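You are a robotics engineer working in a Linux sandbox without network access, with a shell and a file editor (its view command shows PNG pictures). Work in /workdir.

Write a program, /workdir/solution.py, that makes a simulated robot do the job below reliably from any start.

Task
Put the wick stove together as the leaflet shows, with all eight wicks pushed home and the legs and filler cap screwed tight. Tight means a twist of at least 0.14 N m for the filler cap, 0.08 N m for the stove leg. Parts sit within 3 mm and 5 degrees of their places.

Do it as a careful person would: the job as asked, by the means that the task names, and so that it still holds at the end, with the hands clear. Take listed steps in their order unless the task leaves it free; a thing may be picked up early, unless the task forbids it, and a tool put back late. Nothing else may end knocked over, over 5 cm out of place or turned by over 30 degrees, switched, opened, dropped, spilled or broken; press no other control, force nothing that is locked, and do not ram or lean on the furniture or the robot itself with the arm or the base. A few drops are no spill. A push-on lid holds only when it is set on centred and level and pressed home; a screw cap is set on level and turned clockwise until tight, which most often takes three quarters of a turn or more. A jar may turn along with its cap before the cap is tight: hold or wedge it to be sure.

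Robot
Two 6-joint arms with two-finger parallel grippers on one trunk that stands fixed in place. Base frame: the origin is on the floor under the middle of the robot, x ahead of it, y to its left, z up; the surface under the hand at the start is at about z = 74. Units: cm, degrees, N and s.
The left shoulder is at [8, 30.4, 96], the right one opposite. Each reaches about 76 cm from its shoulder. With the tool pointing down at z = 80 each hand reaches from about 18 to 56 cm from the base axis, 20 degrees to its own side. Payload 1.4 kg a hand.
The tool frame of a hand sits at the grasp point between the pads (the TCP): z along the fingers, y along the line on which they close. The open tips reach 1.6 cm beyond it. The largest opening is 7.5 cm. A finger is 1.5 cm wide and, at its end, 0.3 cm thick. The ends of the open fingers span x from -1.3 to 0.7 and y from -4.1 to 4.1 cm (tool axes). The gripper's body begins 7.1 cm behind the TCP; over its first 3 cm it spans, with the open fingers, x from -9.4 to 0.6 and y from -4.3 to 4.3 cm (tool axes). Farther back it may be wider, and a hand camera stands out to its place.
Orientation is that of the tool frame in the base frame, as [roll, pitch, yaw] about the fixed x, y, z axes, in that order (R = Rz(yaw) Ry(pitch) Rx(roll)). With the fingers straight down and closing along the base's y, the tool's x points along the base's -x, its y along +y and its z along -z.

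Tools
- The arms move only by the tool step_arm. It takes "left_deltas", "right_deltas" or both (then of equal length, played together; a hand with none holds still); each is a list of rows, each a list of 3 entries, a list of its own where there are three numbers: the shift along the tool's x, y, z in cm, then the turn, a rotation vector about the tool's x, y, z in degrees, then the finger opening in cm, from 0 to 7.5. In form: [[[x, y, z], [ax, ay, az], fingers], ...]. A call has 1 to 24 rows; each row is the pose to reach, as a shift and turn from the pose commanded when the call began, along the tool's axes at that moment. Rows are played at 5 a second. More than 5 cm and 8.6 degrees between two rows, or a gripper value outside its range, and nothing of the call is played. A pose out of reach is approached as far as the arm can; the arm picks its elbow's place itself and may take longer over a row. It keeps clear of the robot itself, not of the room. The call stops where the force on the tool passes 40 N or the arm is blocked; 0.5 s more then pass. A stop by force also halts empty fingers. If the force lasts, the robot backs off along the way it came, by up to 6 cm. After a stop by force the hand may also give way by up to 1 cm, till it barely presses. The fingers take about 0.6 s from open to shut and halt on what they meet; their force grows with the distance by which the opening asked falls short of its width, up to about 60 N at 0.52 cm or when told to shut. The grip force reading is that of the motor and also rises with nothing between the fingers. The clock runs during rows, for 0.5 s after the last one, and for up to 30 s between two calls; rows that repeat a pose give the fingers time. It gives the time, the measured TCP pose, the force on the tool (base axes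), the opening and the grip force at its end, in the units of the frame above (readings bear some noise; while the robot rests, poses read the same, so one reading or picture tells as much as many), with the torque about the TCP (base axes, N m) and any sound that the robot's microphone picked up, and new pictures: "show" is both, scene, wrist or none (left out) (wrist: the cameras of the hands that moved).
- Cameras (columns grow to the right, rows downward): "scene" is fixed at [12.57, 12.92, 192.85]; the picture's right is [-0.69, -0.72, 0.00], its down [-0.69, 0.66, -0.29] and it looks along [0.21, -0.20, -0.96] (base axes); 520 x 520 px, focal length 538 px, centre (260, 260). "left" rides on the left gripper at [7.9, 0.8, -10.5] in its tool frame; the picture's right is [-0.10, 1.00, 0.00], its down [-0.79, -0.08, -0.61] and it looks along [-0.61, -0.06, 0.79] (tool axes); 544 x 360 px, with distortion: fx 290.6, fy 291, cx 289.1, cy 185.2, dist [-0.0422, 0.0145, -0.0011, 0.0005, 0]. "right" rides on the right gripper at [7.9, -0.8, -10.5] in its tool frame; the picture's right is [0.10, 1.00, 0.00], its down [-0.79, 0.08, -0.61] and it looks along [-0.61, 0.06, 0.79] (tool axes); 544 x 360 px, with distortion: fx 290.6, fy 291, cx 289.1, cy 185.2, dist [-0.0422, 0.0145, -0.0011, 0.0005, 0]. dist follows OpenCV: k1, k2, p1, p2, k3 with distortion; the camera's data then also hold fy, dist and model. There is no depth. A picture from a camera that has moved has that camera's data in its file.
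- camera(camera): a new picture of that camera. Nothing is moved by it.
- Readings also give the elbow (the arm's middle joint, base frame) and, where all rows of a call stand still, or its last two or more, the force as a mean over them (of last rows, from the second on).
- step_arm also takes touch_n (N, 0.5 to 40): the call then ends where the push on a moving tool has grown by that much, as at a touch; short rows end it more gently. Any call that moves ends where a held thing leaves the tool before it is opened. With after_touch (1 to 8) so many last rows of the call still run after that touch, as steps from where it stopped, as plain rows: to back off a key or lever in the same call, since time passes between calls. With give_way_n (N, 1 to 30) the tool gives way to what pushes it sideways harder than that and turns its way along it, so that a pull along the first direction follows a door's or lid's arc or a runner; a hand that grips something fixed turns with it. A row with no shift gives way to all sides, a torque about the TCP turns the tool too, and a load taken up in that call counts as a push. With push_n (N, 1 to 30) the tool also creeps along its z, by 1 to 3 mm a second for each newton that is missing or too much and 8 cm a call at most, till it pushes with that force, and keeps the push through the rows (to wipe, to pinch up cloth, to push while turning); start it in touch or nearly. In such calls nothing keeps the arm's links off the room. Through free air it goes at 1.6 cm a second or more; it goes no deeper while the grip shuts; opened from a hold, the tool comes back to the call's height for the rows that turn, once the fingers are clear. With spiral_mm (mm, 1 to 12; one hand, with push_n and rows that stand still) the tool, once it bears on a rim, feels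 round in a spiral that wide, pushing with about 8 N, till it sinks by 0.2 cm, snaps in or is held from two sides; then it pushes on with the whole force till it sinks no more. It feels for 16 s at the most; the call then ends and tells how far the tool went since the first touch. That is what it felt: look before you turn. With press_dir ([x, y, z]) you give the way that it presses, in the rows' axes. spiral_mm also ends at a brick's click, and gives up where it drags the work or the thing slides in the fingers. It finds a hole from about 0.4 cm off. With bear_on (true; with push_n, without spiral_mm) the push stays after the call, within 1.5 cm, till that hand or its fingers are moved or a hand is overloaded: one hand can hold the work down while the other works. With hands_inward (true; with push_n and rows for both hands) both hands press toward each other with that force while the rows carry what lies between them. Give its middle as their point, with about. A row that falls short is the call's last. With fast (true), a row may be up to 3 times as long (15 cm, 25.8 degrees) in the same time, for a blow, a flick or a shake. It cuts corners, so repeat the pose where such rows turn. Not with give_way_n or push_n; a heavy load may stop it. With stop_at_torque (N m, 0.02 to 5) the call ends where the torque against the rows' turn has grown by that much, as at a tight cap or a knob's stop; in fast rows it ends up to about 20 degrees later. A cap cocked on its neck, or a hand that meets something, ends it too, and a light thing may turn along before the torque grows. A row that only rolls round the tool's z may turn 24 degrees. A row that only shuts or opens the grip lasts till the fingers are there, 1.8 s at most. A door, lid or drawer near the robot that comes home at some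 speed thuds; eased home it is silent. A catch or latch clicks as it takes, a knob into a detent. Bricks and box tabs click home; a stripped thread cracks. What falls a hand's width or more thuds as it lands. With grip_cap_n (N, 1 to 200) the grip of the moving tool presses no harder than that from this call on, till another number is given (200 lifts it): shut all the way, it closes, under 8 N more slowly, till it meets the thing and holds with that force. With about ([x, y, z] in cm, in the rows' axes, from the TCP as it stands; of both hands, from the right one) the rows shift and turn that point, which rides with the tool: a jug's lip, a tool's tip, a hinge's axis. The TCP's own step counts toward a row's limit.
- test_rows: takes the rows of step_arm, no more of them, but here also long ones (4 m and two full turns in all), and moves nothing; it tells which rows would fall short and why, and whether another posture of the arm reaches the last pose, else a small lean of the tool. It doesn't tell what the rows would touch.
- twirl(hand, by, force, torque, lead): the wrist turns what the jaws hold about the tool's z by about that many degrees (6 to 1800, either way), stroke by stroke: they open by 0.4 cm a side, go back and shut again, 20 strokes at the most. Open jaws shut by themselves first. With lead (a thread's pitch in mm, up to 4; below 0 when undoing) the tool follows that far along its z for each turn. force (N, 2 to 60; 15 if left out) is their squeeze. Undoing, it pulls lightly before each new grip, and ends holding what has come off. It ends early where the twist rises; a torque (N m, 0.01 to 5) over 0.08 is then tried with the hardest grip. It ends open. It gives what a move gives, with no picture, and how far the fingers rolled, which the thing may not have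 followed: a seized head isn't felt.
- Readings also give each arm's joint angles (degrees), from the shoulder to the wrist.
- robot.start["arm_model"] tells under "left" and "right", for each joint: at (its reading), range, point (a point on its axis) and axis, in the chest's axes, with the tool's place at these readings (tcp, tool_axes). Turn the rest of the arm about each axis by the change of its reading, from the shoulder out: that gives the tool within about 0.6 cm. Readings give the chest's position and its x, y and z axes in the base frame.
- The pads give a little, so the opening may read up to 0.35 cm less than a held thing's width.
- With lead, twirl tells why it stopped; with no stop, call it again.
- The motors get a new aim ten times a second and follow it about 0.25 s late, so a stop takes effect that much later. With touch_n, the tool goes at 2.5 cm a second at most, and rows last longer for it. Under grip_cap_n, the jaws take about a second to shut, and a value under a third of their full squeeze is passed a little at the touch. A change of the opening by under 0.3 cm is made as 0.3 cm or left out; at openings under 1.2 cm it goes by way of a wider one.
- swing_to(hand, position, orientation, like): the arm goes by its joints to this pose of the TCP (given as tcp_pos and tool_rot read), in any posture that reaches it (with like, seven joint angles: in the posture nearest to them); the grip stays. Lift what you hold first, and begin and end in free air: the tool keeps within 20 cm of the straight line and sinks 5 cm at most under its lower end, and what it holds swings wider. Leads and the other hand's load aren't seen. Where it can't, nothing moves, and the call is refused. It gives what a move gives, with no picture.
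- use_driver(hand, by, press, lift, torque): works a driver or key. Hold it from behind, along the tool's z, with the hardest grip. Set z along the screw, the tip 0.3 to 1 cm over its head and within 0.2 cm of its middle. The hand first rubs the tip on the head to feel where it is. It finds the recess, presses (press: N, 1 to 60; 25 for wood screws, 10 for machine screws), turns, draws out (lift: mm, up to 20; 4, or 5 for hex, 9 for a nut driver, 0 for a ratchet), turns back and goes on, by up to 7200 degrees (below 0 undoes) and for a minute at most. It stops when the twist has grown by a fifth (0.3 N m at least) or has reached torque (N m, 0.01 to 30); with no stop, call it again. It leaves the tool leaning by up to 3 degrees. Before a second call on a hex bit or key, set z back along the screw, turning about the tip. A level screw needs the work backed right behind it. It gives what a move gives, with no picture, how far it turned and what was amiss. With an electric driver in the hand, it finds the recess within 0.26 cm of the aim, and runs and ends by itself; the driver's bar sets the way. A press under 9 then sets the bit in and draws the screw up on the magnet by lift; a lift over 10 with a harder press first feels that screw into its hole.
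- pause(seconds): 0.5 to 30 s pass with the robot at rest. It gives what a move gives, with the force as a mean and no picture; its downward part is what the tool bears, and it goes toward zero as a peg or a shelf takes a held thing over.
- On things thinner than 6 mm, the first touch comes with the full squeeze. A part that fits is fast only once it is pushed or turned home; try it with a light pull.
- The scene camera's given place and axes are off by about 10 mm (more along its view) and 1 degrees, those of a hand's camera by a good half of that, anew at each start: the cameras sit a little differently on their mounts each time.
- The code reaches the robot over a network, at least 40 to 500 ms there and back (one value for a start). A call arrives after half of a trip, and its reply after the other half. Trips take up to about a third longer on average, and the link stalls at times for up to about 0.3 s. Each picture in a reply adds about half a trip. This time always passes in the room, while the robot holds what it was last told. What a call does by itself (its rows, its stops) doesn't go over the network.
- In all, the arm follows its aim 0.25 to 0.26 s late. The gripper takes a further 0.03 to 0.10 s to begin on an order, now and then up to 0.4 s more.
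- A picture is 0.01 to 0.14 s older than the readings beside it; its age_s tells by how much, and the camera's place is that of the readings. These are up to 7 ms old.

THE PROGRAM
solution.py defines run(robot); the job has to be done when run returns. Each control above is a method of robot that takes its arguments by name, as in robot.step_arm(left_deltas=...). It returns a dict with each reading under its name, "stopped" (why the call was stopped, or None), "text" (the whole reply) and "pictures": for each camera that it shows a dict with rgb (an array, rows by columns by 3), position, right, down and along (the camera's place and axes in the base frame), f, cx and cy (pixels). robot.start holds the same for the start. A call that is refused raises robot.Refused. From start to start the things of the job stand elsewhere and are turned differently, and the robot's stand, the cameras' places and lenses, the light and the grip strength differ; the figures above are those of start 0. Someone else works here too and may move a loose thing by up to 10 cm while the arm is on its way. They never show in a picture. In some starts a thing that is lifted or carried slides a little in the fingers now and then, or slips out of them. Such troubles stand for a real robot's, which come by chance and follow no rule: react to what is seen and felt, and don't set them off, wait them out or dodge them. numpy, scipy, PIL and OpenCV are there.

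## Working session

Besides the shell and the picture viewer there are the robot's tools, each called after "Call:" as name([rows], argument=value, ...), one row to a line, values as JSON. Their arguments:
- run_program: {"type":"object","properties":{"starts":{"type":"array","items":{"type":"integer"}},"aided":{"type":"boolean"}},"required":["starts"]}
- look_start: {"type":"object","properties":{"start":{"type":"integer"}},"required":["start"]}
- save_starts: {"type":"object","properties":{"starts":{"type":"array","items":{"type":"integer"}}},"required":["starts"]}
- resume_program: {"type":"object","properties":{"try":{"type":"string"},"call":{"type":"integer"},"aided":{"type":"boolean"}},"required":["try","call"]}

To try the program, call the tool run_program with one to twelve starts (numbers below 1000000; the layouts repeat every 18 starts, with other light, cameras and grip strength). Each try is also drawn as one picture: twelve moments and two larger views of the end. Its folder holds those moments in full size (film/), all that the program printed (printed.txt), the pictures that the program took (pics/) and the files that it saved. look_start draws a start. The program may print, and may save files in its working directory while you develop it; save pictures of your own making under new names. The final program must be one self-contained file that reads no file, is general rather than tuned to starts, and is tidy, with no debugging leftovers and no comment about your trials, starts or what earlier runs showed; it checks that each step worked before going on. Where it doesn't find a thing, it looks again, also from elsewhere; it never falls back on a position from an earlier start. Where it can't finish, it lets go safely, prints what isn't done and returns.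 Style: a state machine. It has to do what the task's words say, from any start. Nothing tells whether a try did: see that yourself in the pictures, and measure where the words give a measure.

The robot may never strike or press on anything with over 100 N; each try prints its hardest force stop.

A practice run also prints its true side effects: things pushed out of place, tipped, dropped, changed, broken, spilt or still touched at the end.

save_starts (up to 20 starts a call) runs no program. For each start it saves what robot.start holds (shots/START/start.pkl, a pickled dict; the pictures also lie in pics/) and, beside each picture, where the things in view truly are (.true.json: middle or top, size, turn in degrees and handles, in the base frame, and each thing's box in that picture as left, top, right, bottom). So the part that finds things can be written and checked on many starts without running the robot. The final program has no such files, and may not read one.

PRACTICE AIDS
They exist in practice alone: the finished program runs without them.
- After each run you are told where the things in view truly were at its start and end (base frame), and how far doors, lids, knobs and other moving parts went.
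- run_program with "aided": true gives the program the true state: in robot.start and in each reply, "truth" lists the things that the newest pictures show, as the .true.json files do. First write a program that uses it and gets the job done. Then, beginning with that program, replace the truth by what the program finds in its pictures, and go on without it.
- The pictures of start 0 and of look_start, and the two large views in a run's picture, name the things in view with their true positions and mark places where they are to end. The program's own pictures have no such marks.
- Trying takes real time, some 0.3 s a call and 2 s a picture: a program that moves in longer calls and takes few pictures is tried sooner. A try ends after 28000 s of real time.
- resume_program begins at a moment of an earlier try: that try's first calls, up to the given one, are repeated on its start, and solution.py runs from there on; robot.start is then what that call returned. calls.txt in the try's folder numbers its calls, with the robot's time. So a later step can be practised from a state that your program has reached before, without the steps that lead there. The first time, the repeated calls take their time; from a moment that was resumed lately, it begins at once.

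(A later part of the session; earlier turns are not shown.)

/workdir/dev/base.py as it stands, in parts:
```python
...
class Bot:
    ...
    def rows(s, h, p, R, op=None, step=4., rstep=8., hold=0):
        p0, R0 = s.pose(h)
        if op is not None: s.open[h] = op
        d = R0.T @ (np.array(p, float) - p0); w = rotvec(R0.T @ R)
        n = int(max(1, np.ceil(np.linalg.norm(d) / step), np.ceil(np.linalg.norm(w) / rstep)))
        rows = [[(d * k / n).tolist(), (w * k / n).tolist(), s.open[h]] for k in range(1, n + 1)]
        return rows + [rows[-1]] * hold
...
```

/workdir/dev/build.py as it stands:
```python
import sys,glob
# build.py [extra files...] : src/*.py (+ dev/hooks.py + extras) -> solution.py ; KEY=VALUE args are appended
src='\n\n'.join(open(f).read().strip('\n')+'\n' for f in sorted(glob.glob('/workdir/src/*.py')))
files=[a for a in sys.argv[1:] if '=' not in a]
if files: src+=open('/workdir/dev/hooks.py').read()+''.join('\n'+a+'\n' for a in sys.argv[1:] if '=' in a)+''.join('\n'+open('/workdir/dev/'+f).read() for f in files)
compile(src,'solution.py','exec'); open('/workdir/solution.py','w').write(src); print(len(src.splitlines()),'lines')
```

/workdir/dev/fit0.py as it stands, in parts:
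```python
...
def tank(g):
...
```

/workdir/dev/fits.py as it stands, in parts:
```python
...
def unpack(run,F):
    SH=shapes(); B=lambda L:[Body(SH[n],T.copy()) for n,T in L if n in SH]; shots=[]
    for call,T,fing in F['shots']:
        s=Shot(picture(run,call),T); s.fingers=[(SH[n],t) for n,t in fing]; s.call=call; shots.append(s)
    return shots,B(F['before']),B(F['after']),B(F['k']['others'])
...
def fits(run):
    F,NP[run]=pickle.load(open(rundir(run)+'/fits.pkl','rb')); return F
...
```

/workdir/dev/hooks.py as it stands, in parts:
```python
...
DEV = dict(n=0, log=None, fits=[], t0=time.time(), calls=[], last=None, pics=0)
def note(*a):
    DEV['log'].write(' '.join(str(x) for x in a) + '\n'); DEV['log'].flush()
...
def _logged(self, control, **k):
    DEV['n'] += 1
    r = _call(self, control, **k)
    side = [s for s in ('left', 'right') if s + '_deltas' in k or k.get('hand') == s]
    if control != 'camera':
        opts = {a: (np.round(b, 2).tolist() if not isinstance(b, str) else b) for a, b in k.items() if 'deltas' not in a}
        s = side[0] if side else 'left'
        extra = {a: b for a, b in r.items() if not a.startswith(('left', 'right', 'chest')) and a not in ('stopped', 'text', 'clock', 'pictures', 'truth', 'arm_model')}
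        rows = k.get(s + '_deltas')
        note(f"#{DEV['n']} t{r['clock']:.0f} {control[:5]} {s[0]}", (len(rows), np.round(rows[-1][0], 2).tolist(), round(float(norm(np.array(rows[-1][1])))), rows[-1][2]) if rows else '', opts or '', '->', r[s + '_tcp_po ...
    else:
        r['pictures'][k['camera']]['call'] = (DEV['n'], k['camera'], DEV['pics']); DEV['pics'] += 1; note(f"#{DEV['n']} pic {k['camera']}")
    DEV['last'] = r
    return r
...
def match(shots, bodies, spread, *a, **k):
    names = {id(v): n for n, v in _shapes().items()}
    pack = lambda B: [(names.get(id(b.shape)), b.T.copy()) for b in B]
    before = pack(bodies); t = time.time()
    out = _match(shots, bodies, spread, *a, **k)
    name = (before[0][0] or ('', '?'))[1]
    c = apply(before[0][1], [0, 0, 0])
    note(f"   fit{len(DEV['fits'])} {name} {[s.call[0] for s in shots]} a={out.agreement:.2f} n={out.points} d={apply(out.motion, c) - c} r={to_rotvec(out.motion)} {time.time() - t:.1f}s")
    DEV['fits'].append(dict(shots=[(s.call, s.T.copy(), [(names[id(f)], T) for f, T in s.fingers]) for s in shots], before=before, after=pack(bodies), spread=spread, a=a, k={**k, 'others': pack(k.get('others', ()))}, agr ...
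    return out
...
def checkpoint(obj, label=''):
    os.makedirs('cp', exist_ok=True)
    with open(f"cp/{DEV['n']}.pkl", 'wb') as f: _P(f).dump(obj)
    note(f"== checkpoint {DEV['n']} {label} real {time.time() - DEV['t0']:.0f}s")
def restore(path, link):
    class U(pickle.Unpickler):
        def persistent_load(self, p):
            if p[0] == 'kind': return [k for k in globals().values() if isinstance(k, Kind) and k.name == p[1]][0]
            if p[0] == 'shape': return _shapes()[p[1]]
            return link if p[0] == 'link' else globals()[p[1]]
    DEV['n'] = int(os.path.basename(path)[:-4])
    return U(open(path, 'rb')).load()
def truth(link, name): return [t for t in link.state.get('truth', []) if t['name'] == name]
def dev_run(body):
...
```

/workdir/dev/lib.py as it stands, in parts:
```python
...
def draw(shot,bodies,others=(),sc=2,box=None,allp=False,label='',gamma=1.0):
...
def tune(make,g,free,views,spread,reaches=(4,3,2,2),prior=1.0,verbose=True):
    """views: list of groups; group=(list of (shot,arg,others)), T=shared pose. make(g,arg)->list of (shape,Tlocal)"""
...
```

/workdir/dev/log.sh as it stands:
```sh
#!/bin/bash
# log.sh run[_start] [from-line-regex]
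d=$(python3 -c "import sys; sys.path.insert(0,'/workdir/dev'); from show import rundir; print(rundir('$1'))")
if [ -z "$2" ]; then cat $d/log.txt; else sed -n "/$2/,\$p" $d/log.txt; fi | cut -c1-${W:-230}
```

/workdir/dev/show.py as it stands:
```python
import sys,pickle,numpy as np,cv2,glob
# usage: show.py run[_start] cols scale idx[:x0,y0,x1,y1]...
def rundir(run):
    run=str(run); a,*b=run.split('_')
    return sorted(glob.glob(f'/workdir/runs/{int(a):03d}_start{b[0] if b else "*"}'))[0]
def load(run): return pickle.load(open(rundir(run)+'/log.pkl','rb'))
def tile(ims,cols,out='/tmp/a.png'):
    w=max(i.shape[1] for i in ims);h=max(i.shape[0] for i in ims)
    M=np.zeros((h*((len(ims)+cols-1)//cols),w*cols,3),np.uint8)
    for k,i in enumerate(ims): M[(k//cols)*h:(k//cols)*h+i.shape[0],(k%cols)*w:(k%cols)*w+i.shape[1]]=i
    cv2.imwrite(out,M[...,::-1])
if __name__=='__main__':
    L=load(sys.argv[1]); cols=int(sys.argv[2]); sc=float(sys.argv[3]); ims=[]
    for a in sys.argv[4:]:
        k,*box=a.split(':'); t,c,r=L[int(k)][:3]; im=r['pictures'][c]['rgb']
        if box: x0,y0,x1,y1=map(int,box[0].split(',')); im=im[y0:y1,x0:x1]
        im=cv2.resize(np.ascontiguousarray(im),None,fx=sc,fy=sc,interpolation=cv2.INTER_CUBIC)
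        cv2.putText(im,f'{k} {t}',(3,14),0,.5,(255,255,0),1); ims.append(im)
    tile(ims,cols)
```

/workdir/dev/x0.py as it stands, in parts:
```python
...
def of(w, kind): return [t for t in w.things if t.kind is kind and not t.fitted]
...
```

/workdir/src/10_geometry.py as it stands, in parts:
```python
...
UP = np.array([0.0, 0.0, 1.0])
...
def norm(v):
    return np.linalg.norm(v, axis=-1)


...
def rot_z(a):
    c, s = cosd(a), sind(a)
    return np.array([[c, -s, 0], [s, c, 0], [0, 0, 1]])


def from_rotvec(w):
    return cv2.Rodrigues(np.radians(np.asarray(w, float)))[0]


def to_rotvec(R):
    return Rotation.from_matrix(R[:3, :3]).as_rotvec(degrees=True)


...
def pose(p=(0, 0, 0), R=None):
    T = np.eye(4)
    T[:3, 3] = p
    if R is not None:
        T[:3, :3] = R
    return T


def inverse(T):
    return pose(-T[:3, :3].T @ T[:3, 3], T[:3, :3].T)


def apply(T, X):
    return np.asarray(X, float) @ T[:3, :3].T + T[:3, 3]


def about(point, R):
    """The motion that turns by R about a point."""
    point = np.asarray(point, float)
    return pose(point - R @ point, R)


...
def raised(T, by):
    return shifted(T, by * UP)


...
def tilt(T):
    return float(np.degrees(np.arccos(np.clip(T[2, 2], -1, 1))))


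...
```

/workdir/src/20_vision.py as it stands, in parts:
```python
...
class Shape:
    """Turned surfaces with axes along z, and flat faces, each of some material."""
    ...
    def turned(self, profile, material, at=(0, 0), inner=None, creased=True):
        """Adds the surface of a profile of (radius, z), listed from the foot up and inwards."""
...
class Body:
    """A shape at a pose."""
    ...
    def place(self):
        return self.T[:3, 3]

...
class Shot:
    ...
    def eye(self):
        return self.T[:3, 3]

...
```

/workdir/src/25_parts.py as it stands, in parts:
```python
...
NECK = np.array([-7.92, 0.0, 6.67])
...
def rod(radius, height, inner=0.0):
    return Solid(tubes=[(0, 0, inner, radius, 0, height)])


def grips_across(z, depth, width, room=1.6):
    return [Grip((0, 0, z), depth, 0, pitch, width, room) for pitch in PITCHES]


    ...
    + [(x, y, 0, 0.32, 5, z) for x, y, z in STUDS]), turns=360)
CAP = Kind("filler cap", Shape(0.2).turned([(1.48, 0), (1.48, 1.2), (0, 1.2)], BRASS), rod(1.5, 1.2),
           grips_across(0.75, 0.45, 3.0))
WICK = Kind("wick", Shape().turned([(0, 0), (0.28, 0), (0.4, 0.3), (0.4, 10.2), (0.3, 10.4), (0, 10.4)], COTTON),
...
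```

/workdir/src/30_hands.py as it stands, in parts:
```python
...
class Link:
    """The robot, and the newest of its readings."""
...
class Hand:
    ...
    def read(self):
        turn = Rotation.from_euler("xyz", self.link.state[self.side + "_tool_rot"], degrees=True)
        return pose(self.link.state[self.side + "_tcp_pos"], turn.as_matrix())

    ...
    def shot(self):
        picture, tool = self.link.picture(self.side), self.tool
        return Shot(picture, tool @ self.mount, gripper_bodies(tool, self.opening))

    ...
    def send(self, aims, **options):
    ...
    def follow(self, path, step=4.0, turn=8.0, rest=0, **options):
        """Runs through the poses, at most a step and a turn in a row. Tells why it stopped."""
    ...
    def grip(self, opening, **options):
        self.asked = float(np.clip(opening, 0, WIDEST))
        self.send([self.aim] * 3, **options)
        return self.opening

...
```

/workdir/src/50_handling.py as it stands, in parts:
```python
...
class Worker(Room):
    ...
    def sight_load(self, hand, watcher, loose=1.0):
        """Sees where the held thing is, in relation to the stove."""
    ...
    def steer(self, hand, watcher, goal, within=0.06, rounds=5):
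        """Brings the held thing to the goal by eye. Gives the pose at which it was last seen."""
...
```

Call:
resume_program(try="007_start0", call=22, aided=true)

```text
start 0: the program ran to its end; ended at 66 s after 17 calls; force stops 0; side effects: stove cap is still touched; picture: runs/010_start0/film.png
truly, at the start (base frame, cm): stove tank middle [42.3, 2.2, 79.0], turned -92.0 degrees; cotton wick middle [25.5, -13.7, 80.2], turned -90.0 degrees; cotton wick middle [25.5, -17.2, 80.2], turned -90.0 degrees; cotton wick middle [25.5, -20.7, 80.2], turned -90.0 degrees; cotton wick middle [25.5, -24.2, 80.2], turned -90.0 degrees; cotton wick middle [25.5, -27.7, 80.2], turned -90.0 degrees; cotton wick middle [25.5, -31.2, 80.2], turned -90.0 degrees; cotton wick middle [25.5, -34.7, 80.2], turned -90.0 degrees; cotton wick middle [25.5, -38.2, 80.2], turned -90.0 degrees; narrow pierced sleeve middle [23.5, -0.7, 77.5], turned 111.0 degrees; flame spreader middle [34.5, -24.0, 76.3], turned -90.0 degrees; wide pierced sleeve middle [46.6, -20.2, 79.9], turned -171.0 degrees; burner casing middle [53.5, -41.6, 80.9], turned -56.0 degrees; top ring middle [43.0, 27.7, 77.0], turned -93.0 degrees; pan rest middle [21.0, -20.2, 75.5], turned -42.0 degrees; pan rest middle [21.3, -38.6, 75.5], turned -71.0 degrees
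truly, at the end (base frame, cm): stove tank middle [42.3, 2.2, 79.0], turned -92.0 degrees; cotton wick middle [25.5, -13.7, 80.2], turned -90.0 degrees; cotton wick middle [25.5, -17.2, 80.2], turned -90.0 degrees; cotton wick middle [25.5, -20.7, 80.2], turned -90.0 degrees; cotton wick middle [25.5, -38.2, 80.2], turned -90.0 degrees; narrow pierced sleeve middle [23.5, -0.7, 77.5], turned 111.0 degrees; flame spreader middle [34.5, -24.0, 76.3], turned -90.0 degrees; wide pierced sleeve middle [46.6, -20.2, 79.9], turned -171.0 degrees; burner casing middle [53.5, -41.6, 80.9], turned -56.0 degrees; top ring middle [43.0, 27.7, 77.0], turned -93.0 degrees; pan rest middle [21.0, -20.2, 75.5], turned -42.0 degrees; pan rest middle [31.1, -45.3, 75.5], turned -103.0 degrees; filler cap middle [34.5, 2.4, 81.9], turned 152.0 degrees; stove leg middle [25.3, 37.5, 81.9], turned 92.0 degrees; stove leg middle [25.3, 31.8, 81.9], turned 3.0 degrees; stove leg middle [25.2, 26.0, 81.9], turned 95.0 degrees
```

```bash
cd /workdir; dev/log.sh 10; python3 - <<'EOF'
import pickle
F,n=pickle.load(open('/workdir/runs/010_start0/fits.pkl','rb')); print(len(F),n)
EOF
ls runs/010_start0/pics
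```

```text
plan 0.563373327255249 left 20
#23 t42 step_ l (8, [8.08, -2.47, 23.7], 49, 4.6)  -> [21.22, 47.6, 78.15] F [0.1, 0.7, 1.3] M [0.01, -0.01, -0.01] o 4.6 0.0  
#24 pic left
   fit0 filler cap [24] a=0.97 n=58 d=[-0.16 -0.31  0.36] r=[ 0.03 -0.26 -0.  ] 0.1s
#25 t43 step_ l (2, [-0.1, -0.31, -0.18], 1, 4.6)  -> [21.16, 47.27, 78.19] F [1.6, 2.3, -1.3] M [-0.04, 0.01, -0.03] o 4.6 0.0  
#26 t45 step_ l (2, [-0.13, 0.02, -0.13], 0, 4.6)  -> [21.31, 47.34, 78.4] F [-0.7, -1.7, -0.9] M [0.01, 0.01, 0.0] o 4.6 0.0  
#27 t46 step_ l (2, [0.82, -0.07, 1.96], 0, 4.6) {'touch_n': 12} -> [21.19, 47.36, 76.33] F [-0.8, -0.6, 2.3] M [-0.05, 0.02, -0.02] o 4.6 0.0  
#28 t48 step_ l (3, [0.0, 0.0, 0.0], 0, 0.0)  -> [21.19, 47.37, 76.29] F [1.0, 0.9, 0.7] M [0.03, 0.0, 0.0] o 2.88 60.5  
#29 t50 step_ l (4, [-1.01, 0.11, -2.84], 0, 0.0)  -> [21.07, 47.33, 79.2] F [1.6, -0.3, -2.7] M [0.05, 0.0, 0.0] o 2.88 60.1  
== checkpoint 29 cap picked real 37s
#30 t52 step_ r (6, [13.71, 10.81, 0.44], 31, 7.5)  -> [27.02, -13.18, 88.32] F [2.7, 1.1, 0.6] M [0.0, -0.03, 0.02] o 7.5 0.0  
#31 t57 step_ l (20, [-18.01, -40.5, -1.24], 2, 0.0)  -> [35.95, 6.2, 86.7] F [-0.4, 0.2, -0.1] M [-0.08, 0.0, -0.03] o 2.88 60.2  
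#32 t59 step_ l (4, [2.28, -3.88, 2.26], 1, 0.0)  -> [34.17, 2.51, 83.78] F [0.8, -0.5, 1.2] M [0.01, 0.04, -0.01] o 2.88 59.8  
#33 pic left
   fit1 tank [33] a=0.83 n=366 d=[-0.02 -0.12  0.12] r=[ 0.08 -0.36  0.1 ] 0.3s
#34 pic right
   fit2 tank [34] a=0.78 n=376 d=[ 0.05  0.1  -0.13] r=[0.02 0.02 0.05] 0.4s
   fit3 filler cap [33, 34] a=0.96 n=68 d=[ 0.15  0.05 -0.15] r=[ 2.38 -4.38  0.  ] 0.1s
#35 t62 step_ l (2, [0.11, -0.19, 0.13], 5, 0.0)  -> [34.28, 2.28, 83.6] F [-0.4, -0.2, 1.5] M [-0.01, 0.05, 0.01] o 2.88 60.3  
#36 t63 step_ l (2, [0.15, 0.04, -0.08], 1, 0.0)  -> [34.09, 2.4, 83.53] F [-2.4, 1.0, -0.6] M [0.0, 0.0, 0.02] o 2.88 60.3  
#37 t65 step_ l (2, [-0.05, -0.07, -0.08], 0, 0.0)  -> [34.12, 2.27, 83.62] F [-1.7, 2.4, -0.9] M [0.01, 0.01, 0.02] o 2.88 59.9  
#38 pic left
   fit4 tank [38] a=0.88 n=343 d=[-0.06 -0.18  0.09] r=[ 0.09 -0.23  0.02] 0.3s
#39 pic right
   fit5 tank [39] a=0.76 n=379 d=[ 0.05  0.11 -0.14] r=[-0.01 -0.01  0.08] 0.3s
   fit6 filler cap [38, 39] a=0.88 n=56 d=[-0.   -0.02  0.02] r=[-0.37  0.2  -0.  ] 0.1s
seen [ 0.04 -0.02  1.33] 0.21522433640143104
== checkpoint 39 cap above real 64s
real 64 s
7 5
029_right.json
029_right.png
032_left.json
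032_left.png
043_left.json
043_left.png
044_right.json
044_right.png
049_left.json
049_left.png
050_right.json
050_right.png
```

```bash
cd /workdir; python3 dev/fits.py 10 3 2.5 200x140 0 3b 3 6
```

```text
(no output)
```

View /tmp/a.png

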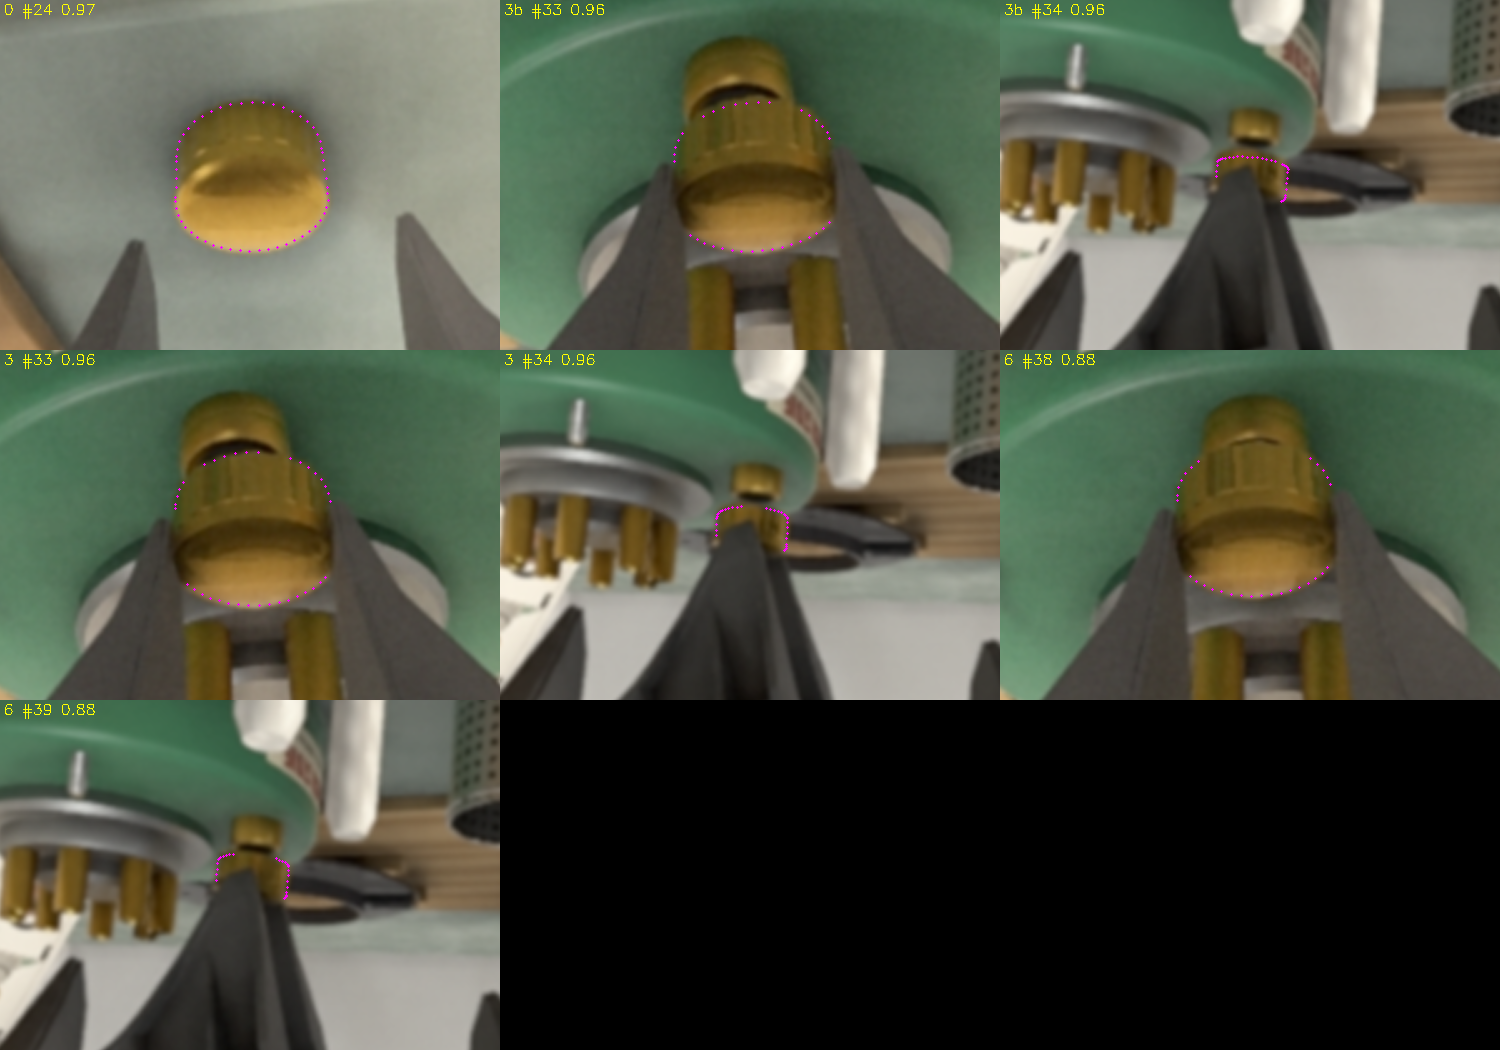

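```bash
cd /workdir; cat > /tmp/t.py <<'EOF'
exec(open('/workdir/dev/fits.py').read().split("if __name__")[0])
FS=fits('10'); views=[]
for i in (0,3,6):
    shots,b0,b1,oth=unpack('10',FS[i]); views.append(dict(T=raised(b1[0].T if i==0 else pose(b1[0].place,b0[0].T[:3,:3] if i==3 else b1[0].T[:3,:3]),-.1),shots=[(s,0,oth) for s in shots]))
def make(g,arg): return [(Shape(0.15).turned([(g['r0'],0),(g['r'],g['h1']),(g['r2'],g['h2']),(0,1.6)],BRASS),np.eye(4))]
g=dict(r0=1.46,r=1.48,h1=1.25,r2=1.1,h2=1.5)
g=tune(make,g,['r0','r','h1','h2'],views,[.3,.3,.3,2,2,.01],prior=.2)
ims=[]
for v in views:
    print(v['x'],tilt(v['T']))
    for s,a,o in v['shots']: ims.append(draw(s,[Body(make(g,0)[0][0],v['T'])],o,sc=4,box=(100,100),allp=True,gamma=.8))
tile(ims,5)
EOF
python3 /tmp/t.py
```

```text
4 med 0.59 {'r0': 1.45, 'r': 1.48, 'h1': 1.33, 'h2': 1.57}
3 med 0.24 {'r0': 1.45, 'r': 1.48, 'h1': 1.36, 'h2': 1.59}
2 med 0.22 {'r0': 1.46, 'r': 1.47, 'h1': 1.38, 'h2': 1.59}
2 med 0.21 {'r0': 1.45, 'r': 1.47, 'h1': 1.38, 'h2': 1.59}
[ 0.09  0.01 -0.11  1.01  0.96  0.  ] 1.2559238623108029
[-0.05 -0.01  0.01  1.22 -0.03 -0.  ] 1.0640161206595773
[-0.03 -0.   -0.02 -0.17  3.61 -0.  ] 3.707220726055188
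```

View /tmp/a.png

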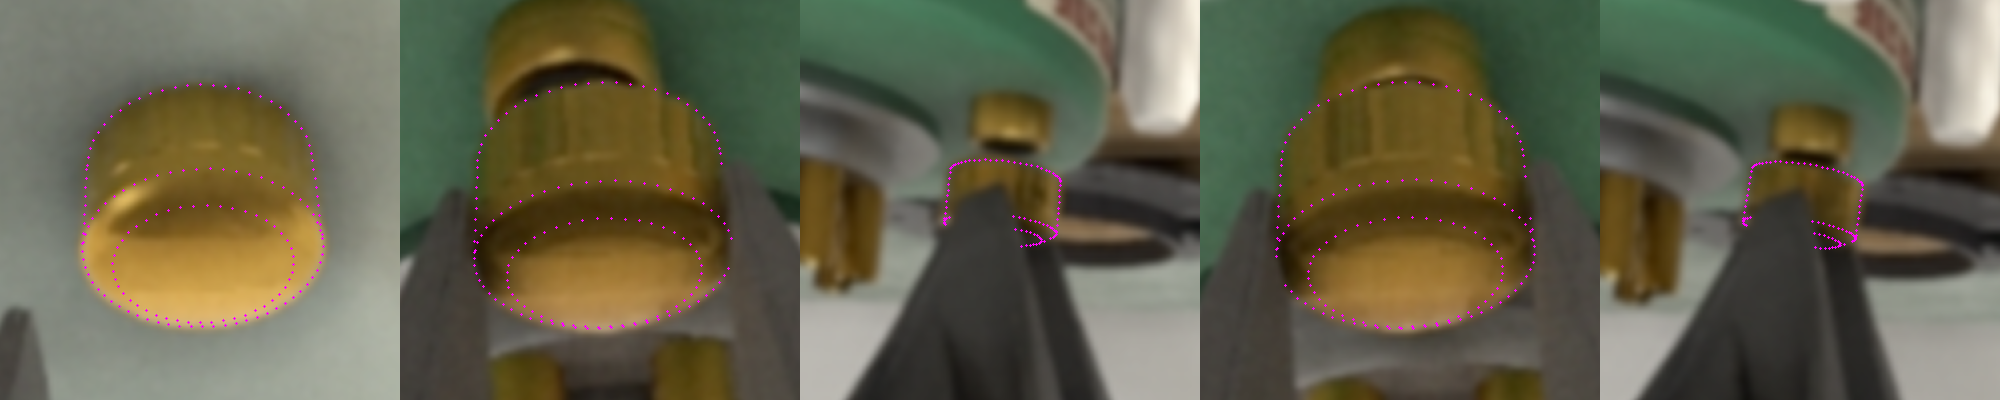

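```bash
cd /workdir; python3 - <<'EOF'
s=open('src/25_parts.py').read()
s=s.replace("""Shape(0.2).turned([(1.48, 0), (1.48, 1.2), (0, 1.2)], BRASS), rod(1.5, 1.2),
           grips_across(0.75, 0.45, 3.0))""","""Shape(0.2).turned([(1.45, 0), (1.47, 1.38), (1.1, 1.59), (0, 1.6)], BRASS), rod(1.5, 1.6),
           grips_across(0.85, 0.5, 3.0))""")
open('src/25_parts.py','w').write(s)
EOF
cat >> dev/x0.py <<'EOF'
def tr(link, name, near=None):
    L = truth(link, name)
    if near is not None: L = sorted(L, key=lambda t: norm(np.array(t['centre'][:2]) - near[:2]))[:1]
    note('      truth', [(t['centre'], t['yaw'], t['tilt'], t['foot_top_z']) for t in L])
def down(hand): return (hand.aim[:3, :3].T @ -UP).tolist()
EOF
cat > dev/x1.py <<'EOF'
def body(robot):
    link = Link(robot)
    w = restore('/workdir/runs/010_start0/cp/39.pkl', link)
    hand, watcher = w.hands
    goal = w.tank.T @ pose(NECK * (1, 1, 0) + (0, 0, 6.0))
    hand.hold = hand.hold @ pose(R=from_rotvec((0, 0, 0)))
    seen = w.steer(hand, watcher, raised(goal, 1.1))
    note('seen', (inverse(goal) @ seen)[:3, 3], tilt(seen)); tr(link, 'filler cap')
    checkpoint(w, 'cap above')
    r = hand.send([hand.aim] * 3, push_n=6, spiral_mm=3, press_dir=down(hand)); note(r['text']); tr(link, 'filler cap')
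    seen = w.sight_load(hand, watcher); note('seen', (inverse(goal) @ seen)[:3, 3], tilt(seen)); tr(link, 'filler cap')
    checkpoint(w, 'cap on')
    hand.lag = np.eye(4)
    axis = hand.load.place.copy(); T0 = hand.tool
    turn = lambda a: about(axis, rot_z(a)) @ T0
    at = 0
    for stroke in range(8):
        for to in ([-30] if stroke == 0 else [0, -30]):
            stopped = hand.follow([turn(a) for a in np.linspace(at, to, 5)[1:]], rest=1, stop_at_torque=0.25); at = to
            tr(link, 'filler cap')
            if stopped: break
        if stopped: note(DEV['last']['text']); break
        hand.load = None; hand.grip(4.2); hand.follow([turn(a) for a in np.linspace(at, 30, 9)[1:]]); at = 30; hand.grip(0); tr(link, 'filler cap')
    hand.grip(4.2); watcher.shot(); tr(link, 'filler cap'); tr(link, 'stove tank')
    checkpoint(w, 'cap tight')
run = dev_run(body)
EOF
python3 dev/build.py x0.py x1.py
```

```text
1400 lines
```

Call:
resume_program(try="010_start0", call=39, aided=true)

```text
start 0: the program ran to its end; ended at 183 s after 60 calls; force stops 0; side effects: none; picture: runs/011_start0/film.png
truly, at the start (base frame, cm): stove tank middle [42.3, 2.2, 79.0], turned -92.0 degrees; cotton wick middle [25.5, -13.7, 80.2], turned -90.0 degrees; cotton wick middle [25.5, -17.2, 80.2], turned -90.0 degrees; cotton wick middle [25.5, -20.7, 80.2], turned -90.0 degrees; cotton wick middle [25.5, -24.2, 80.2], turned -90.0 degrees; cotton wick middle [25.5, -27.7, 80.2], turned -90.0 degrees; cotton wick middle [25.5, -31.2, 80.2], turned -90.0 degrees; cotton wick middle [25.5, -34.7, 80.2], turned -90.0 degrees; cotton wick middle [25.5, -38.2, 80.2], turned -90.0 degrees; narrow pierced sleeve middle [23.5, -0.7, 77.5], turned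 111.0 degrees; flame spreader middle [34.5, -24.0, 76.3], turned -90.0 degrees; wide pierced sleeve middle [46.6, -20.2, 79.9], turned -171.0 degrees; burner casing middle [53.5, -41.6, 80.9], turned -56.0 degrees; top ring middle [43.0, 27.7, 77.0], turned -93.0 degrees; pan rest middle [21.0, -20.2, 75.5], turned -42.0 degrees; pan rest middle [21.3, -38.6, 75.5], turned -71.0 degrees
truly, at the end (base frame, cm): stove tank middle [42.2, 2.3, 79.0], turned -93.0 degrees; cotton wick middle [25.5, -13.7, 80.2], turned -90.0 degrees; cotton wick middle [25.5, -17.2, 80.2], turned -90.0 degrees; cotton wick middle [25.5, -20.7, 80.2], turned -90.0 degrees; cotton wick middle [25.5, -38.2, 80.2], turned -90.0 degrees; narrow pierced sleeve middle [23.5, -0.7, 77.5], turned 111.0 degrees; flame spreader middle [34.5, -24.0, 76.3], turned -90.0 degrees; wide pierced sleeve middle [46.6, -20.2, 79.9], turned -171.0 degrees; burner casing middle [53.5, -41.6, 80.9], turned -56.0 degrees; top ring middle [43.0, 27.7, 77.0], turned -93.0 degrees; pan rest middle [21.0, -20.2, 75.5], turned -42.0 degrees; pan rest middle [31.1, -45.3, 75.5], turned -103.0 degrees; filler cap middle [34.3, 2.7, 80.6], turned 59.0 degrees; stove leg middle [25.3, 37.5, 81.9], turned 92.0 degrees; stove leg middle [25.3, 31.8, 81.9], turned 3.0 degrees; stove leg middle [25.2, 26.0, 81.9], turned 95.0 degrees
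```

```bash
cd /workdir; W=420 dev/log.sh 11 | grep -v '^left_\|^right_\|^chest'
```

```text
#40 pic left
   fit0 tank [40] a=0.90 n=343 d=[-0.07 -0.18  0.11] r=[ 0.08 -0.21  0.04] 0.3s
#41 pic right
   fit1 tank [41] a=0.74 n=376 d=[ 0.05  0.12 -0.14] r=[ 0.02 -0.01  0.07] 0.4s
   fit2 filler cap [40, 41] a=0.89 n=63 d=[-0.02  0.   -0.13] r=[-0.3   3.12  0.  ] 0.1s
#42 t69 step_ l (2, [0.17, -0.01, 0.1], 3, 0.0)  -> [33.93, 2.36, 83.44] F [2.7, -2.7, -0.4] M [-0.01, 0.03, 0.0] o 2.88 60.0  
#43 t70 step_ l (2, [-0.07, -0.09, -0.03], 1, 0.0)  -> [33.89, 2.21, 83.51] F [-3.0, 5.1, -0.3] M [-0.09, -0.03, -0.07] o 2.88 60.1  
#44 t72 step_ l (2, [-0.08, 0.06, 0.04], 0, 0.0)  -> [34.03, 2.21, 83.56] F [-2.3, 1.7, -1.0] M [-0.02, -0.02, 0.0] o 2.88 59.8  
#45 t73 step_ l (2, [0.07, 0.06, 0.04], 0, 0.0)  -> [34.0, 2.32, 83.45] F [0.0, -0.9, -0.2] M [-0.03, -0.01, 0.04] o 2.88 59.5  
#46 pic left
   fit3 tank [46] a=0.87 n=338 d=[-0.02 -0.16  0.11] r=[ 0.07 -0.3   0.09] 0.3s
#47 pic right
   fit4 tank [47] a=0.76 n=377 d=[ 0.06  0.11 -0.14] r=[ 0.01 -0.1   0.13] 0.4s
   fit5 filler cap [46, 47] a=0.94 n=64 d=[-0.01  0.    0.01] r=[-1.29  1.42  0.  ] 0.1s
#48 t76 step_ l (2, [0.01, -0.09, -0.02], 2, 0.0)  -> [33.92, 2.29, 83.41] F [3.3, -2.3, -1.3] M [0.01, 0.01, 0.01] o 2.88 60.1  
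#49 t77 step_ l (2, [-0.08, -0.05, -0.03], 1, 0.0)  -> [34.04, 2.15, 83.51] F [-3.1, 4.5, -0.3] M [-0.02, -0.01, 0.0] o 2.88 60.2  
#50 t78 step_ l (2, [0.08, 0.08, 0.02], 0, 0.0)  -> [33.99, 2.25, 83.48] F [1.8, -2.0, -0.5] M [-0.02, 0.03, -0.01] o 2.88 60.1  
#51 pic left
   fit6 tank [51] a=0.85 n=335 d=[-0.09 -0.26  0.17] r=[ 0.01 -0.36 -0.07] 0.3s
#52 pic right
   fit7 tank [52] a=0.73 n=380 d=[ 0.05  0.1  -0.14] r=[-0.02 -0.11  0.1 ] 0.4s
   fit8 filler cap [51, 52] a=0.90 n=63 d=[ 0.02 -0.   -0.01] r=[-0.96  0.4   0.  ] 0.1s
#53 t82 step_ l (2, [0.09, -0.13, -0.08], 1, 0.0)  -> [33.86, 2.13, 83.57] F [-0.8, 1.7, 1.2] M [-0.02, 0.01, -0.01] o 2.88 59.8  
#54 pic left
   fit9 tank [54] a=0.85 n=343 d=[-0.11 -0.3   0.17] r=[ 0.12 -0.37 -0.12] 0.3s
#55 pic right
   fit10 tank [55] a=0.75 n=382 d=[ 0.05  0.1  -0.14] r=[-0.03 -0.1   0.13] 0.4s
   fit11 filler cap [54, 55] a=0.92 n=63 d=[-0.01 -0.01  0.  ] r=[ 0.13 -0.22 -0.  ] 0.1s
seen [0.01 0.03 1.15] 0.30333063860753257
      truth [([34.4, 2.5, 81.8], 153.0, 1, [80.9, 82.6])]
== checkpoint 55 cap above real 61s
#56 t102 step_ l (3, [0.0, 0.0, 0.0], 0, 0.0) {'push_n': 6, 'spiral_mm': 3, 'press_dir': [0.37, -0.02, 0.93]} -> [33.94, 2.32, 82.31] F [-0.9, -3.5, 9.3] M [0.21, -0.06, 0.1] o 2.87 59.8  {'the left tool went since the first touch': [0.01, 0.02, -0.18]}
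clock: 101.7
left joints allow a turn about the tool's z of: [170.0, -70.0]
the left tool went since the first touch: [0.01, 0.02, -0.18]
      truth [([34.4, 2.4, 80.8], 147.0, 0, [80.0, 81.6])]
#57 pic left
   fit12 tank [57] a=0.84 n=294 d=[-0.06 -0.07  0.04] r=[ 0.1  -0.23  0.24] 0.2s
#58 pic right
   fit13 tank [58] a=0.74 n=349 d=[ 0.04  0.1  -0.15] r=[0.07 0.   0.17] 0.3s
   fit14 filler cap [57, 58] a=0.96 n=57 d=[-0.01 -0.02  0.14] r=[ 0.41 -1.24 -0.  ] 0.1s
seen [ 0.01 -0.    0.15] 2.1457240902044536
      truth [([34.4, 2.4, 80.8], 147.0, 0, [80.0, 81.6])]
== checkpoint 58 cap on real 98s
#59 t105 step_ l (5, [-0.12, 0.29, 0.06], 30, 0.0) {'stop_at_torque': 0.25} -> [34.09, 2.54, 82.29] F [-4.0, 2.2, 8.9] M [-0.05, -0.11, 0.06] o 2.87 60.5  
      truth [([34.4, 2.4, 80.8], 119.0, 0, [80.0, 81.6])]
#60 t108 step_ l (3, [0.0, 0.0, 0.0], 0, 4.2)  -> [34.08, 2.5, 82.38] F [-0.8, 0.8, -0.2] M [0.02, -0.03, -0.03] o 4.17 0.1  
#61 t110 step_ l (8, [-0.19, -0.58, 0.05], 60, 4.2)  -> [33.88, 2.07, 81.93] F [2.7, -3.3, 0.7] M [0.03, 0.09, -0.07] o 4.17 0.0  
#62 t112 step_ l (3, [0.0, 0.0, 0.0], 0, 0.0)  -> [34.0, 2.02, 81.86] F [-2.9, 2.9, -0.6] M [-0.24, -0.08, -0.04] o 2.89 59.5  
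      truth [([34.4, 2.5, 80.8], 119.0, 0, [80.0, 81.6])]
#63 t114 step_ l (5, [-0.12, 0.28, 0.07], 30, 0.0) {'stop_at_torque': 0.25} -> [34.06, 2.26, 81.87] F [3.6, -5.4, -0.3] M [0.22, 0.12, 0.08] o 2.89 60.0  
      truth [([34.4, 2.5, 80.8], 89.0, 0, [80.0, 81.6])]
#64 t116 step_ l (5, [-0.12, 0.29, 0.06], 30, 0.0) {'stop_at_torque': 0.25} -> [34.23, 2.5, 81.81] F [2.9, -4.7, 0.6] M [0.18, 0.0, -0.02] o 2.89 60.0  
      truth [([34.4, 2.5, 80.8], 58.0, 0, [80.0, 81.6])]
#65 t118 step_ l (3, [0.0, 0.0, 0.0], 0, 4.2)  -> [34.2, 2.46, 81.78] F [-0.4, -0.5, 0.5] M [0.0, 0.01, -0.01] o 4.19 0.0  
#66 t120 step_ l (8, [-0.19, -0.58, 0.05], 60, 4.2)  -> [33.82, 2.1, 81.87] F [-4.1, 6.0, 0.3] M [-0.02, 0.05, -0.05] o 4.19 0.1  
#67 t122 step_ l (3, [0.0, 0.0, 0.0], 0, 0.0)  -> [33.97, 2.04, 81.91] F [1.8, -2.9, 1.9] M [-0.04, 0.03, 0.0] o 2.88 59.9  
      truth [([34.4, 2.5, 80.8], 58.0, 0, [80.0, 81.6])]
#68 t124 step_ l (5, [-0.12, 0.28, 0.07], 30, 0.0) {'stop_at_torque': 0.25} -> [34.02, 2.33, 81.86] F [2.2, -2.8, 2.0] M [0.03, 0.05, 0.05] o 2.88 59.3  
      truth [([34.4, 2.5, 80.8], 29.0, 0, [80.0, 81.6])]
#69 t126 step_ l (5, [-0.12, 0.29, 0.06], 30, 0.0) {'stop_at_torque': 0.25} -> [34.16, 2.53, 81.84] F [4.0, -4.2, -0.2] M [0.2, 0.13, 0.02] o 2.88 60.8  
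      truth [([34.4, 2.5, 80.7], -1.0, 0, [79.9, 81.5])]
#70 t128 step_ l (3, [0.0, 0.0, 0.0], 0, 4.2)  -> [34.15, 2.5, 81.82] F [0.6, -0.9, 0.0] M [0.03, 0.0, -0.01] o 4.18 0.1  
#71 t130 step_ l (8, [-0.19, -0.58, 0.05], 60, 4.2)  -> [33.84, 2.12, 81.93] F [-2.6, 3.3, 0.4] M [-0.03, 0.02, -0.05] o 4.18 0.2  
#72 t132 step_ l (3, [0.0, 0.0, 0.0], 0, 0.0)  -> [33.95, 2.04, 81.87] F [-2.7, 4.0, 0.6] M [-0.41, -0.21, -0.05] o 2.88 60.0  
      truth [([34.4, 2.6, 80.7], -2.0, 0, [79.9, 81.5])]
#73 t134 step_ l (5, [-0.12, 0.28, 0.07], 30, 0.0) {'stop_at_torque': 0.25} -> [33.98, 2.32, 81.85] F [2.6, -3.3, 0.0] M [-0.15, -0.06, 0.09] o 2.88 60.0  
      truth [([34.4, 2.6, 80.7], -32.0, 0, [79.9, 81.5])]
#74 t136 step_ l (5, [-0.12, 0.29, 0.06], 30, 0.0) {'stop_at_torque': 0.25} -> [34.14, 2.55, 81.79] F [2.4, -3.0, 0.4] M [-0.09, -0.06, 0.05] o 2.88 59.6  
      truth [([34.4, 2.6, 80.7], -62.0, 0, [79.9, 81.5])]
#75 t138 step_ l (3, [0.0, 0.0, 0.0], 0, 4.2)  -> [34.13, 2.54, 81.77] F [0.0, 0.5, 0.1] M [0.01, 0.02, 0.0] o 4.18 0.0  
#76 t140 step_ l (8, [-0.19, -0.58, 0.05], 60, 4.2)  -> [33.85, 2.14, 81.89] F [-3.9, 6.0, 0.7] M [-0.05, -0.03, -0.06] o 4.18 0.1  
#77 t142 step_ l (3, [0.0, 0.0, 0.0], 0, 0.0)  -> [33.96, 2.07, 81.93] F [0.8, -1.6, 2.0] M [-0.08, 0.0, -0.03] o 2.89 60.1  
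      truth [([34.4, 2.6, 80.7], -62.0, 0, [79.9, 81.5])]
#78 t144 step_ l (5, [-0.12, 0.28, 0.07], 30, 0.0) {'stop_at_torque': 0.25} -> [34.04, 2.35, 81.91] F [2.7, -3.2, 1.3] M [0.02, 0.09, 0.03] o 2.89 59.9  
      truth [([34.4, 2.6, 80.7], -92.0, 0, [79.9, 81.5])]
#79 t146 step_ l (5, [-0.12, 0.29, 0.06], 30, 0.0) {'stop_at_torque': 0.25} -> [34.19, 2.55, 81.87] F [1.3, -2.3, -0.1] M [0.05, 0.04, 0.08] o 2.89 60.1  
      truth [([34.4, 2.6, 80.7], -122.0, 0, [79.9, 81.5])]
#80 t147 step_ l (3, [0.0, 0.0, 0.0], 0, 4.2)  -> [34.12, 2.64, 81.85] F [1.5, -3.0, -0.8] M [-0.02, -0.05, -0.01] o 4.19 0.1  
#81 t150 step_ l (8, [-0.19, -0.58, 0.05], 60, 4.2)  -> [33.81, 2.19, 81.95] F [-2.7, 3.7, 1.5] M [0.0, 0.0, -0.05] o 4.19 0.0  
#82 t152 step_ l (3, [0.0, 0.0, 0.0], 0, 0.0)  -> [33.89, 2.09, 81.94] F [-2.6, 2.8, -0.3] M [-0.19, -0.09, 0.03] o 2.87 59.8  
      truth [([34.3, 2.6, 80.7], -122.0, 0, [79.9, 81.5])]
#83 t154 step_ l (5, [-0.12, 0.28, 0.07], 30, 0.0) {'stop_at_torque': 0.25} -> [33.93, 2.36, 81.88] F [1.5, -1.7, 2.1] M [-0.33, -0.15, 0.06] o 2.87 59.8  
      truth [([34.3, 2.6, 80.7], -152.0, 0, [79.9, 81.5])]
#84 t155 step_ l (5, [-0.12, 0.29, 0.06], 30, 0.0) {'stop_at_torque': 0.25} -> [34.1, 2.65, 81.85] F [0.8, -1.9, -0.5] M [0.0, 0.05, 0.06] o 2.87 59.5  
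      truth [([34.3, 2.6, 80.7], 178.0, 0, [79.9, 81.5])]
#85 t157 step_ l (3, [0.0, 0.0, 0.0], 0, 4.2)  -> [34.07, 2.7, 81.83] F [-1.5, 0.7, 0.5] M [-0.01, -0.06, 0.03] o 4.17 0.0  
#86 t160 step_ l (8, [-0.19, -0.58, 0.05], 60, 4.2)  -> [33.75, 2.16, 81.96] F [-2.1, 3.6, 1.1] M [0.0, -0.03, -0.03] o 4.17 0.2  
#87 t161 step_ l (3, [0.0, 0.0, 0.0], 0, 0.0)  -> [33.9, 2.13, 81.94] F [-2.7, 3.6, 0.4] M [-0.08, -0.07, 0.01] o 2.87 59.5  
      truth [([34.3, 2.6, 80.7], 179.0, 0, [79.9, 81.5])]
#88 t163 step_ l (5, [-0.12, 0.28, 0.07], 30, 0.0) {'stop_at_torque': 0.25} -> [33.89, 2.38, 81.91] F [2.2, -2.4, 1.4] M [-0.03, 0.11, 0.03] o 2.87 60.0  
      truth [([34.3, 2.6, 80.7], 149.0, 0, [79.9, 81.5])]
#89 t165 step_ l (5, [-0.12, 0.29, 0.06], 30, 0.0) {'stop_at_torque': 0.25} -> [34.07, 2.64, 81.91] F [5.0, -5.1, 0.0] M [0.05, 0.15, 0.11] o 2.87 59.1  
      truth [([34.3, 2.6, 80.6], 118.0, 0, [79.8, 81.4])]
#90 t167 step_ l (3, [0.0, 0.0, 0.0], 0, 4.2)  -> [34.03, 2.71, 81.92] F [-1.5, 1.7, 0.5] M [-0.03, 0.01, 0.02] o 4.17 0.0  
#91 t169 step_ l (8, [-0.19, -0.58, 0.05], 60, 4.2)  -> [33.77, 2.11, 81.89] F [-2.1, 3.3, 0.2] M [-0.04, -0.05, -0.06] o 4.17 0.1  
#92 t171 step_ l (3, [0.0, 0.0, 0.0], 0, 0.0)  -> [33.88, 2.14, 81.89] F [1.4, -0.2, 0.5] M [0.03, 0.04, -0.02] o 2.89 60.0  
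      truth [([34.3, 2.7, 80.6], 118.0, 0, [79.8, 81.4])]
#93 t173 step_ l (5, [-0.12, 0.28, 0.07], 30, 0.0) {'stop_at_torque': 0.25} -> [33.86, 2.39, 81.87] F [1.9, -2.3, 0.2] M [-0.01, 0.09, 0.03] o 2.89 60.1  
      truth [([34.3, 2.7, 80.6], 89.0, 0, [79.8, 81.4])]
#94 t175 step_ l (5, [-0.12, 0.29, 0.06], 30, 0.0) {'stop_at_torque': 0.25} -> [33.99, 2.65, 81.84] F [2.7, -2.9, -0.1] M [0.03, 0.1, 0.05] o 2.89 59.8  
      truth [([34.3, 2.7, 80.6], 59.0, 0, [79.8, 81.4])]
#95 t176 step_ l (3, [0.0, 0.0, 0.0], 0, 4.2)  -> [34.0, 2.75, 81.86] F [-2.2, 1.9, 0.6] M [0.02, 0.01, 0.01] o 4.19 0.0  
#96 t179 step_ l (8, [-0.19, -0.58, 0.05], 60, 4.2)  -> [33.82, 2.14, 81.92] F [-4.4, 5.1, 0.2] M [-0.08, 0.01, -0.04] o 4.19 0.0  
#97 t180 step_ l (3, [0.0, 0.0, 0.0], 0, 0.0)  -> [33.89, 2.11, 81.93] F [0.0, 0.7, 1.6] M [-0.02, -0.01, 0.03] o 2.87 60.0  
      truth [([34.3, 2.7, 80.6], 59.0, 0, [79.8, 81.4])]
#98 t182 step_ l (3, [0.0, 0.0, 0.0], 0, 4.2)  -> [33.82, 2.18, 81.86] F [1.3, -1.7, 0.2] M [0.02, 0.02, 0.01] o 4.17 0.1  
#99 pic right
      truth [([34.3, 2.7, 80.6], 59.0, 0, [79.8, 81.4])]
      truth [([42.2, 2.3, 79.0], -93.0, 0, [74.0, 84.0])]
== checkpoint 99 cap tight real 215s
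real 215 s
```

```bash
cd /workdir; python3 - <<'EOF'
s=open('src/30_hands.py').read()
s=s.replace("self.send([self.aim] * 3, **options)","self.send([self.aim], **options)")
open('src/30_hands.py','w').write(s)
s=open('dev/hooks.py').read()
s=s.replace("""extra = {a: b for a, b in r.items() if not a.startswith(('left', 'right', 'chest'))""","""extra = {a[-25:]: b for a, b in r.items() if not a.startswith(('left', 'right', 'chest'))""")
s=s.replace("""note(f"#{DEV['n']} t{r['clock']:.0f} {control[:5]} {s[0]}", (len(rows), np.round(rows[-1][0], 2).tolist(), round(float(norm(np.array(rows[-1][1])))), rows[-1][2]) if rows else '', opts or '', '->', r[s + '_tcp_pos'], 'F', r[s + '_force'], 'M', r[s + '_moment'], 'o', r[s + '_opening'], r[s + '_grip_force'], ('STOP ' + r['stopped']) if r['stopped'] else '', extra or '')""",
"""J = lambda v, d: ','.join(f'{x:.{d}f}' for x in v)
        note(f"#{DEV['n']} t{r['clock']:.0f} {s[0]}", f"{len(rows)}x {norm(np.array(rows[-1][0])):.1f}cm {norm(np.array(rows[-1][1])):.0f}d" if rows else control, *[f'{a[:6]}={b}' for a, b in opts.items() if a not in ('press_dir', 'hand')], '>', J(r[s + '_tcp_pos'], 2), 'F', J(r[s + '_force'], 0), 'Mz', r[s + '_moment'][2], 'o', r[s + '_opening'], ('STOP ' + r['stopped']) if r['stopped'] else '', extra or '')""")
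s=s.replace("""; note(f"#{DEV['n']} pic {k['camera']}")""","")
s=s.replace("""d={apply(out.motion, c) - c} r={to_rotvec(out.motion)} {time.time() - t:.1f}s")""","""d={','.join('%.2f' % x for x in apply(out.motion, c) - c)} r={','.join('%.1f' % x for x in to_rotvec(out.motion))}")""")
open('dev/hooks.py','w').write(s)
EOF
cat >> dev/x0.py <<'EOF'
def strokes(w, hand, axis, half, width, torque, name, most=12, fast=True):
    T0 = hand.tool; turn = lambda a: about(axis, rot_z(a)) @ T0
    return T0, turn
EOF
cat > dev/x1.py <<'EOF'
def body(robot):
    link = Link(robot)
    w = restore('/workdir/runs/011_start0/cp/99.pkl', link)
    hand, watcher = w.hands
    cap = of(w, CAP)[0]
    hand.lag = np.eye(4)
    axis = cap.place.copy() + (-0.1, 0.2, 0); T0 = about(axis, rot_z(-30)) @ hand.tool
    turn = lambda a: about(axis, rot_z(a)) @ T0
    at = 30
    for stroke in range(8):
        hand.asked = 4.2; hand.follow([turn(a) for a in np.linspace(at, 50, 9)[1:]], turn=20, fast=True); hand.grip(0)
        stopped = hand.follow([turn(a) for a in np.linspace(50, -50, 14)[1:]], stop_at_torque=0.25); at = -50
        tr(link, 'filler cap')
        if stopped: note(DEV['last']['text'][-300:]); break
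        hand.grip(4.2)
    checkpoint(w, 'cap stop')
    for k in range(3):
        r = robot.pause(seconds=0.5); note(r['left_moment'])
        hand.follow([about(axis, rot_z(-3)) @ hand.aim], stop_at_torque=1); tr(link, 'filler cap'); tr(link, 'stove tank')
    hand.grip(4.2); watcher.shot(); tr(link, 'filler cap'); tr(link, 'stove tank')
run = dev_run(body)
EOF
python3 dev/build.py x0.py x1.py
```

```text
1399 lines
```

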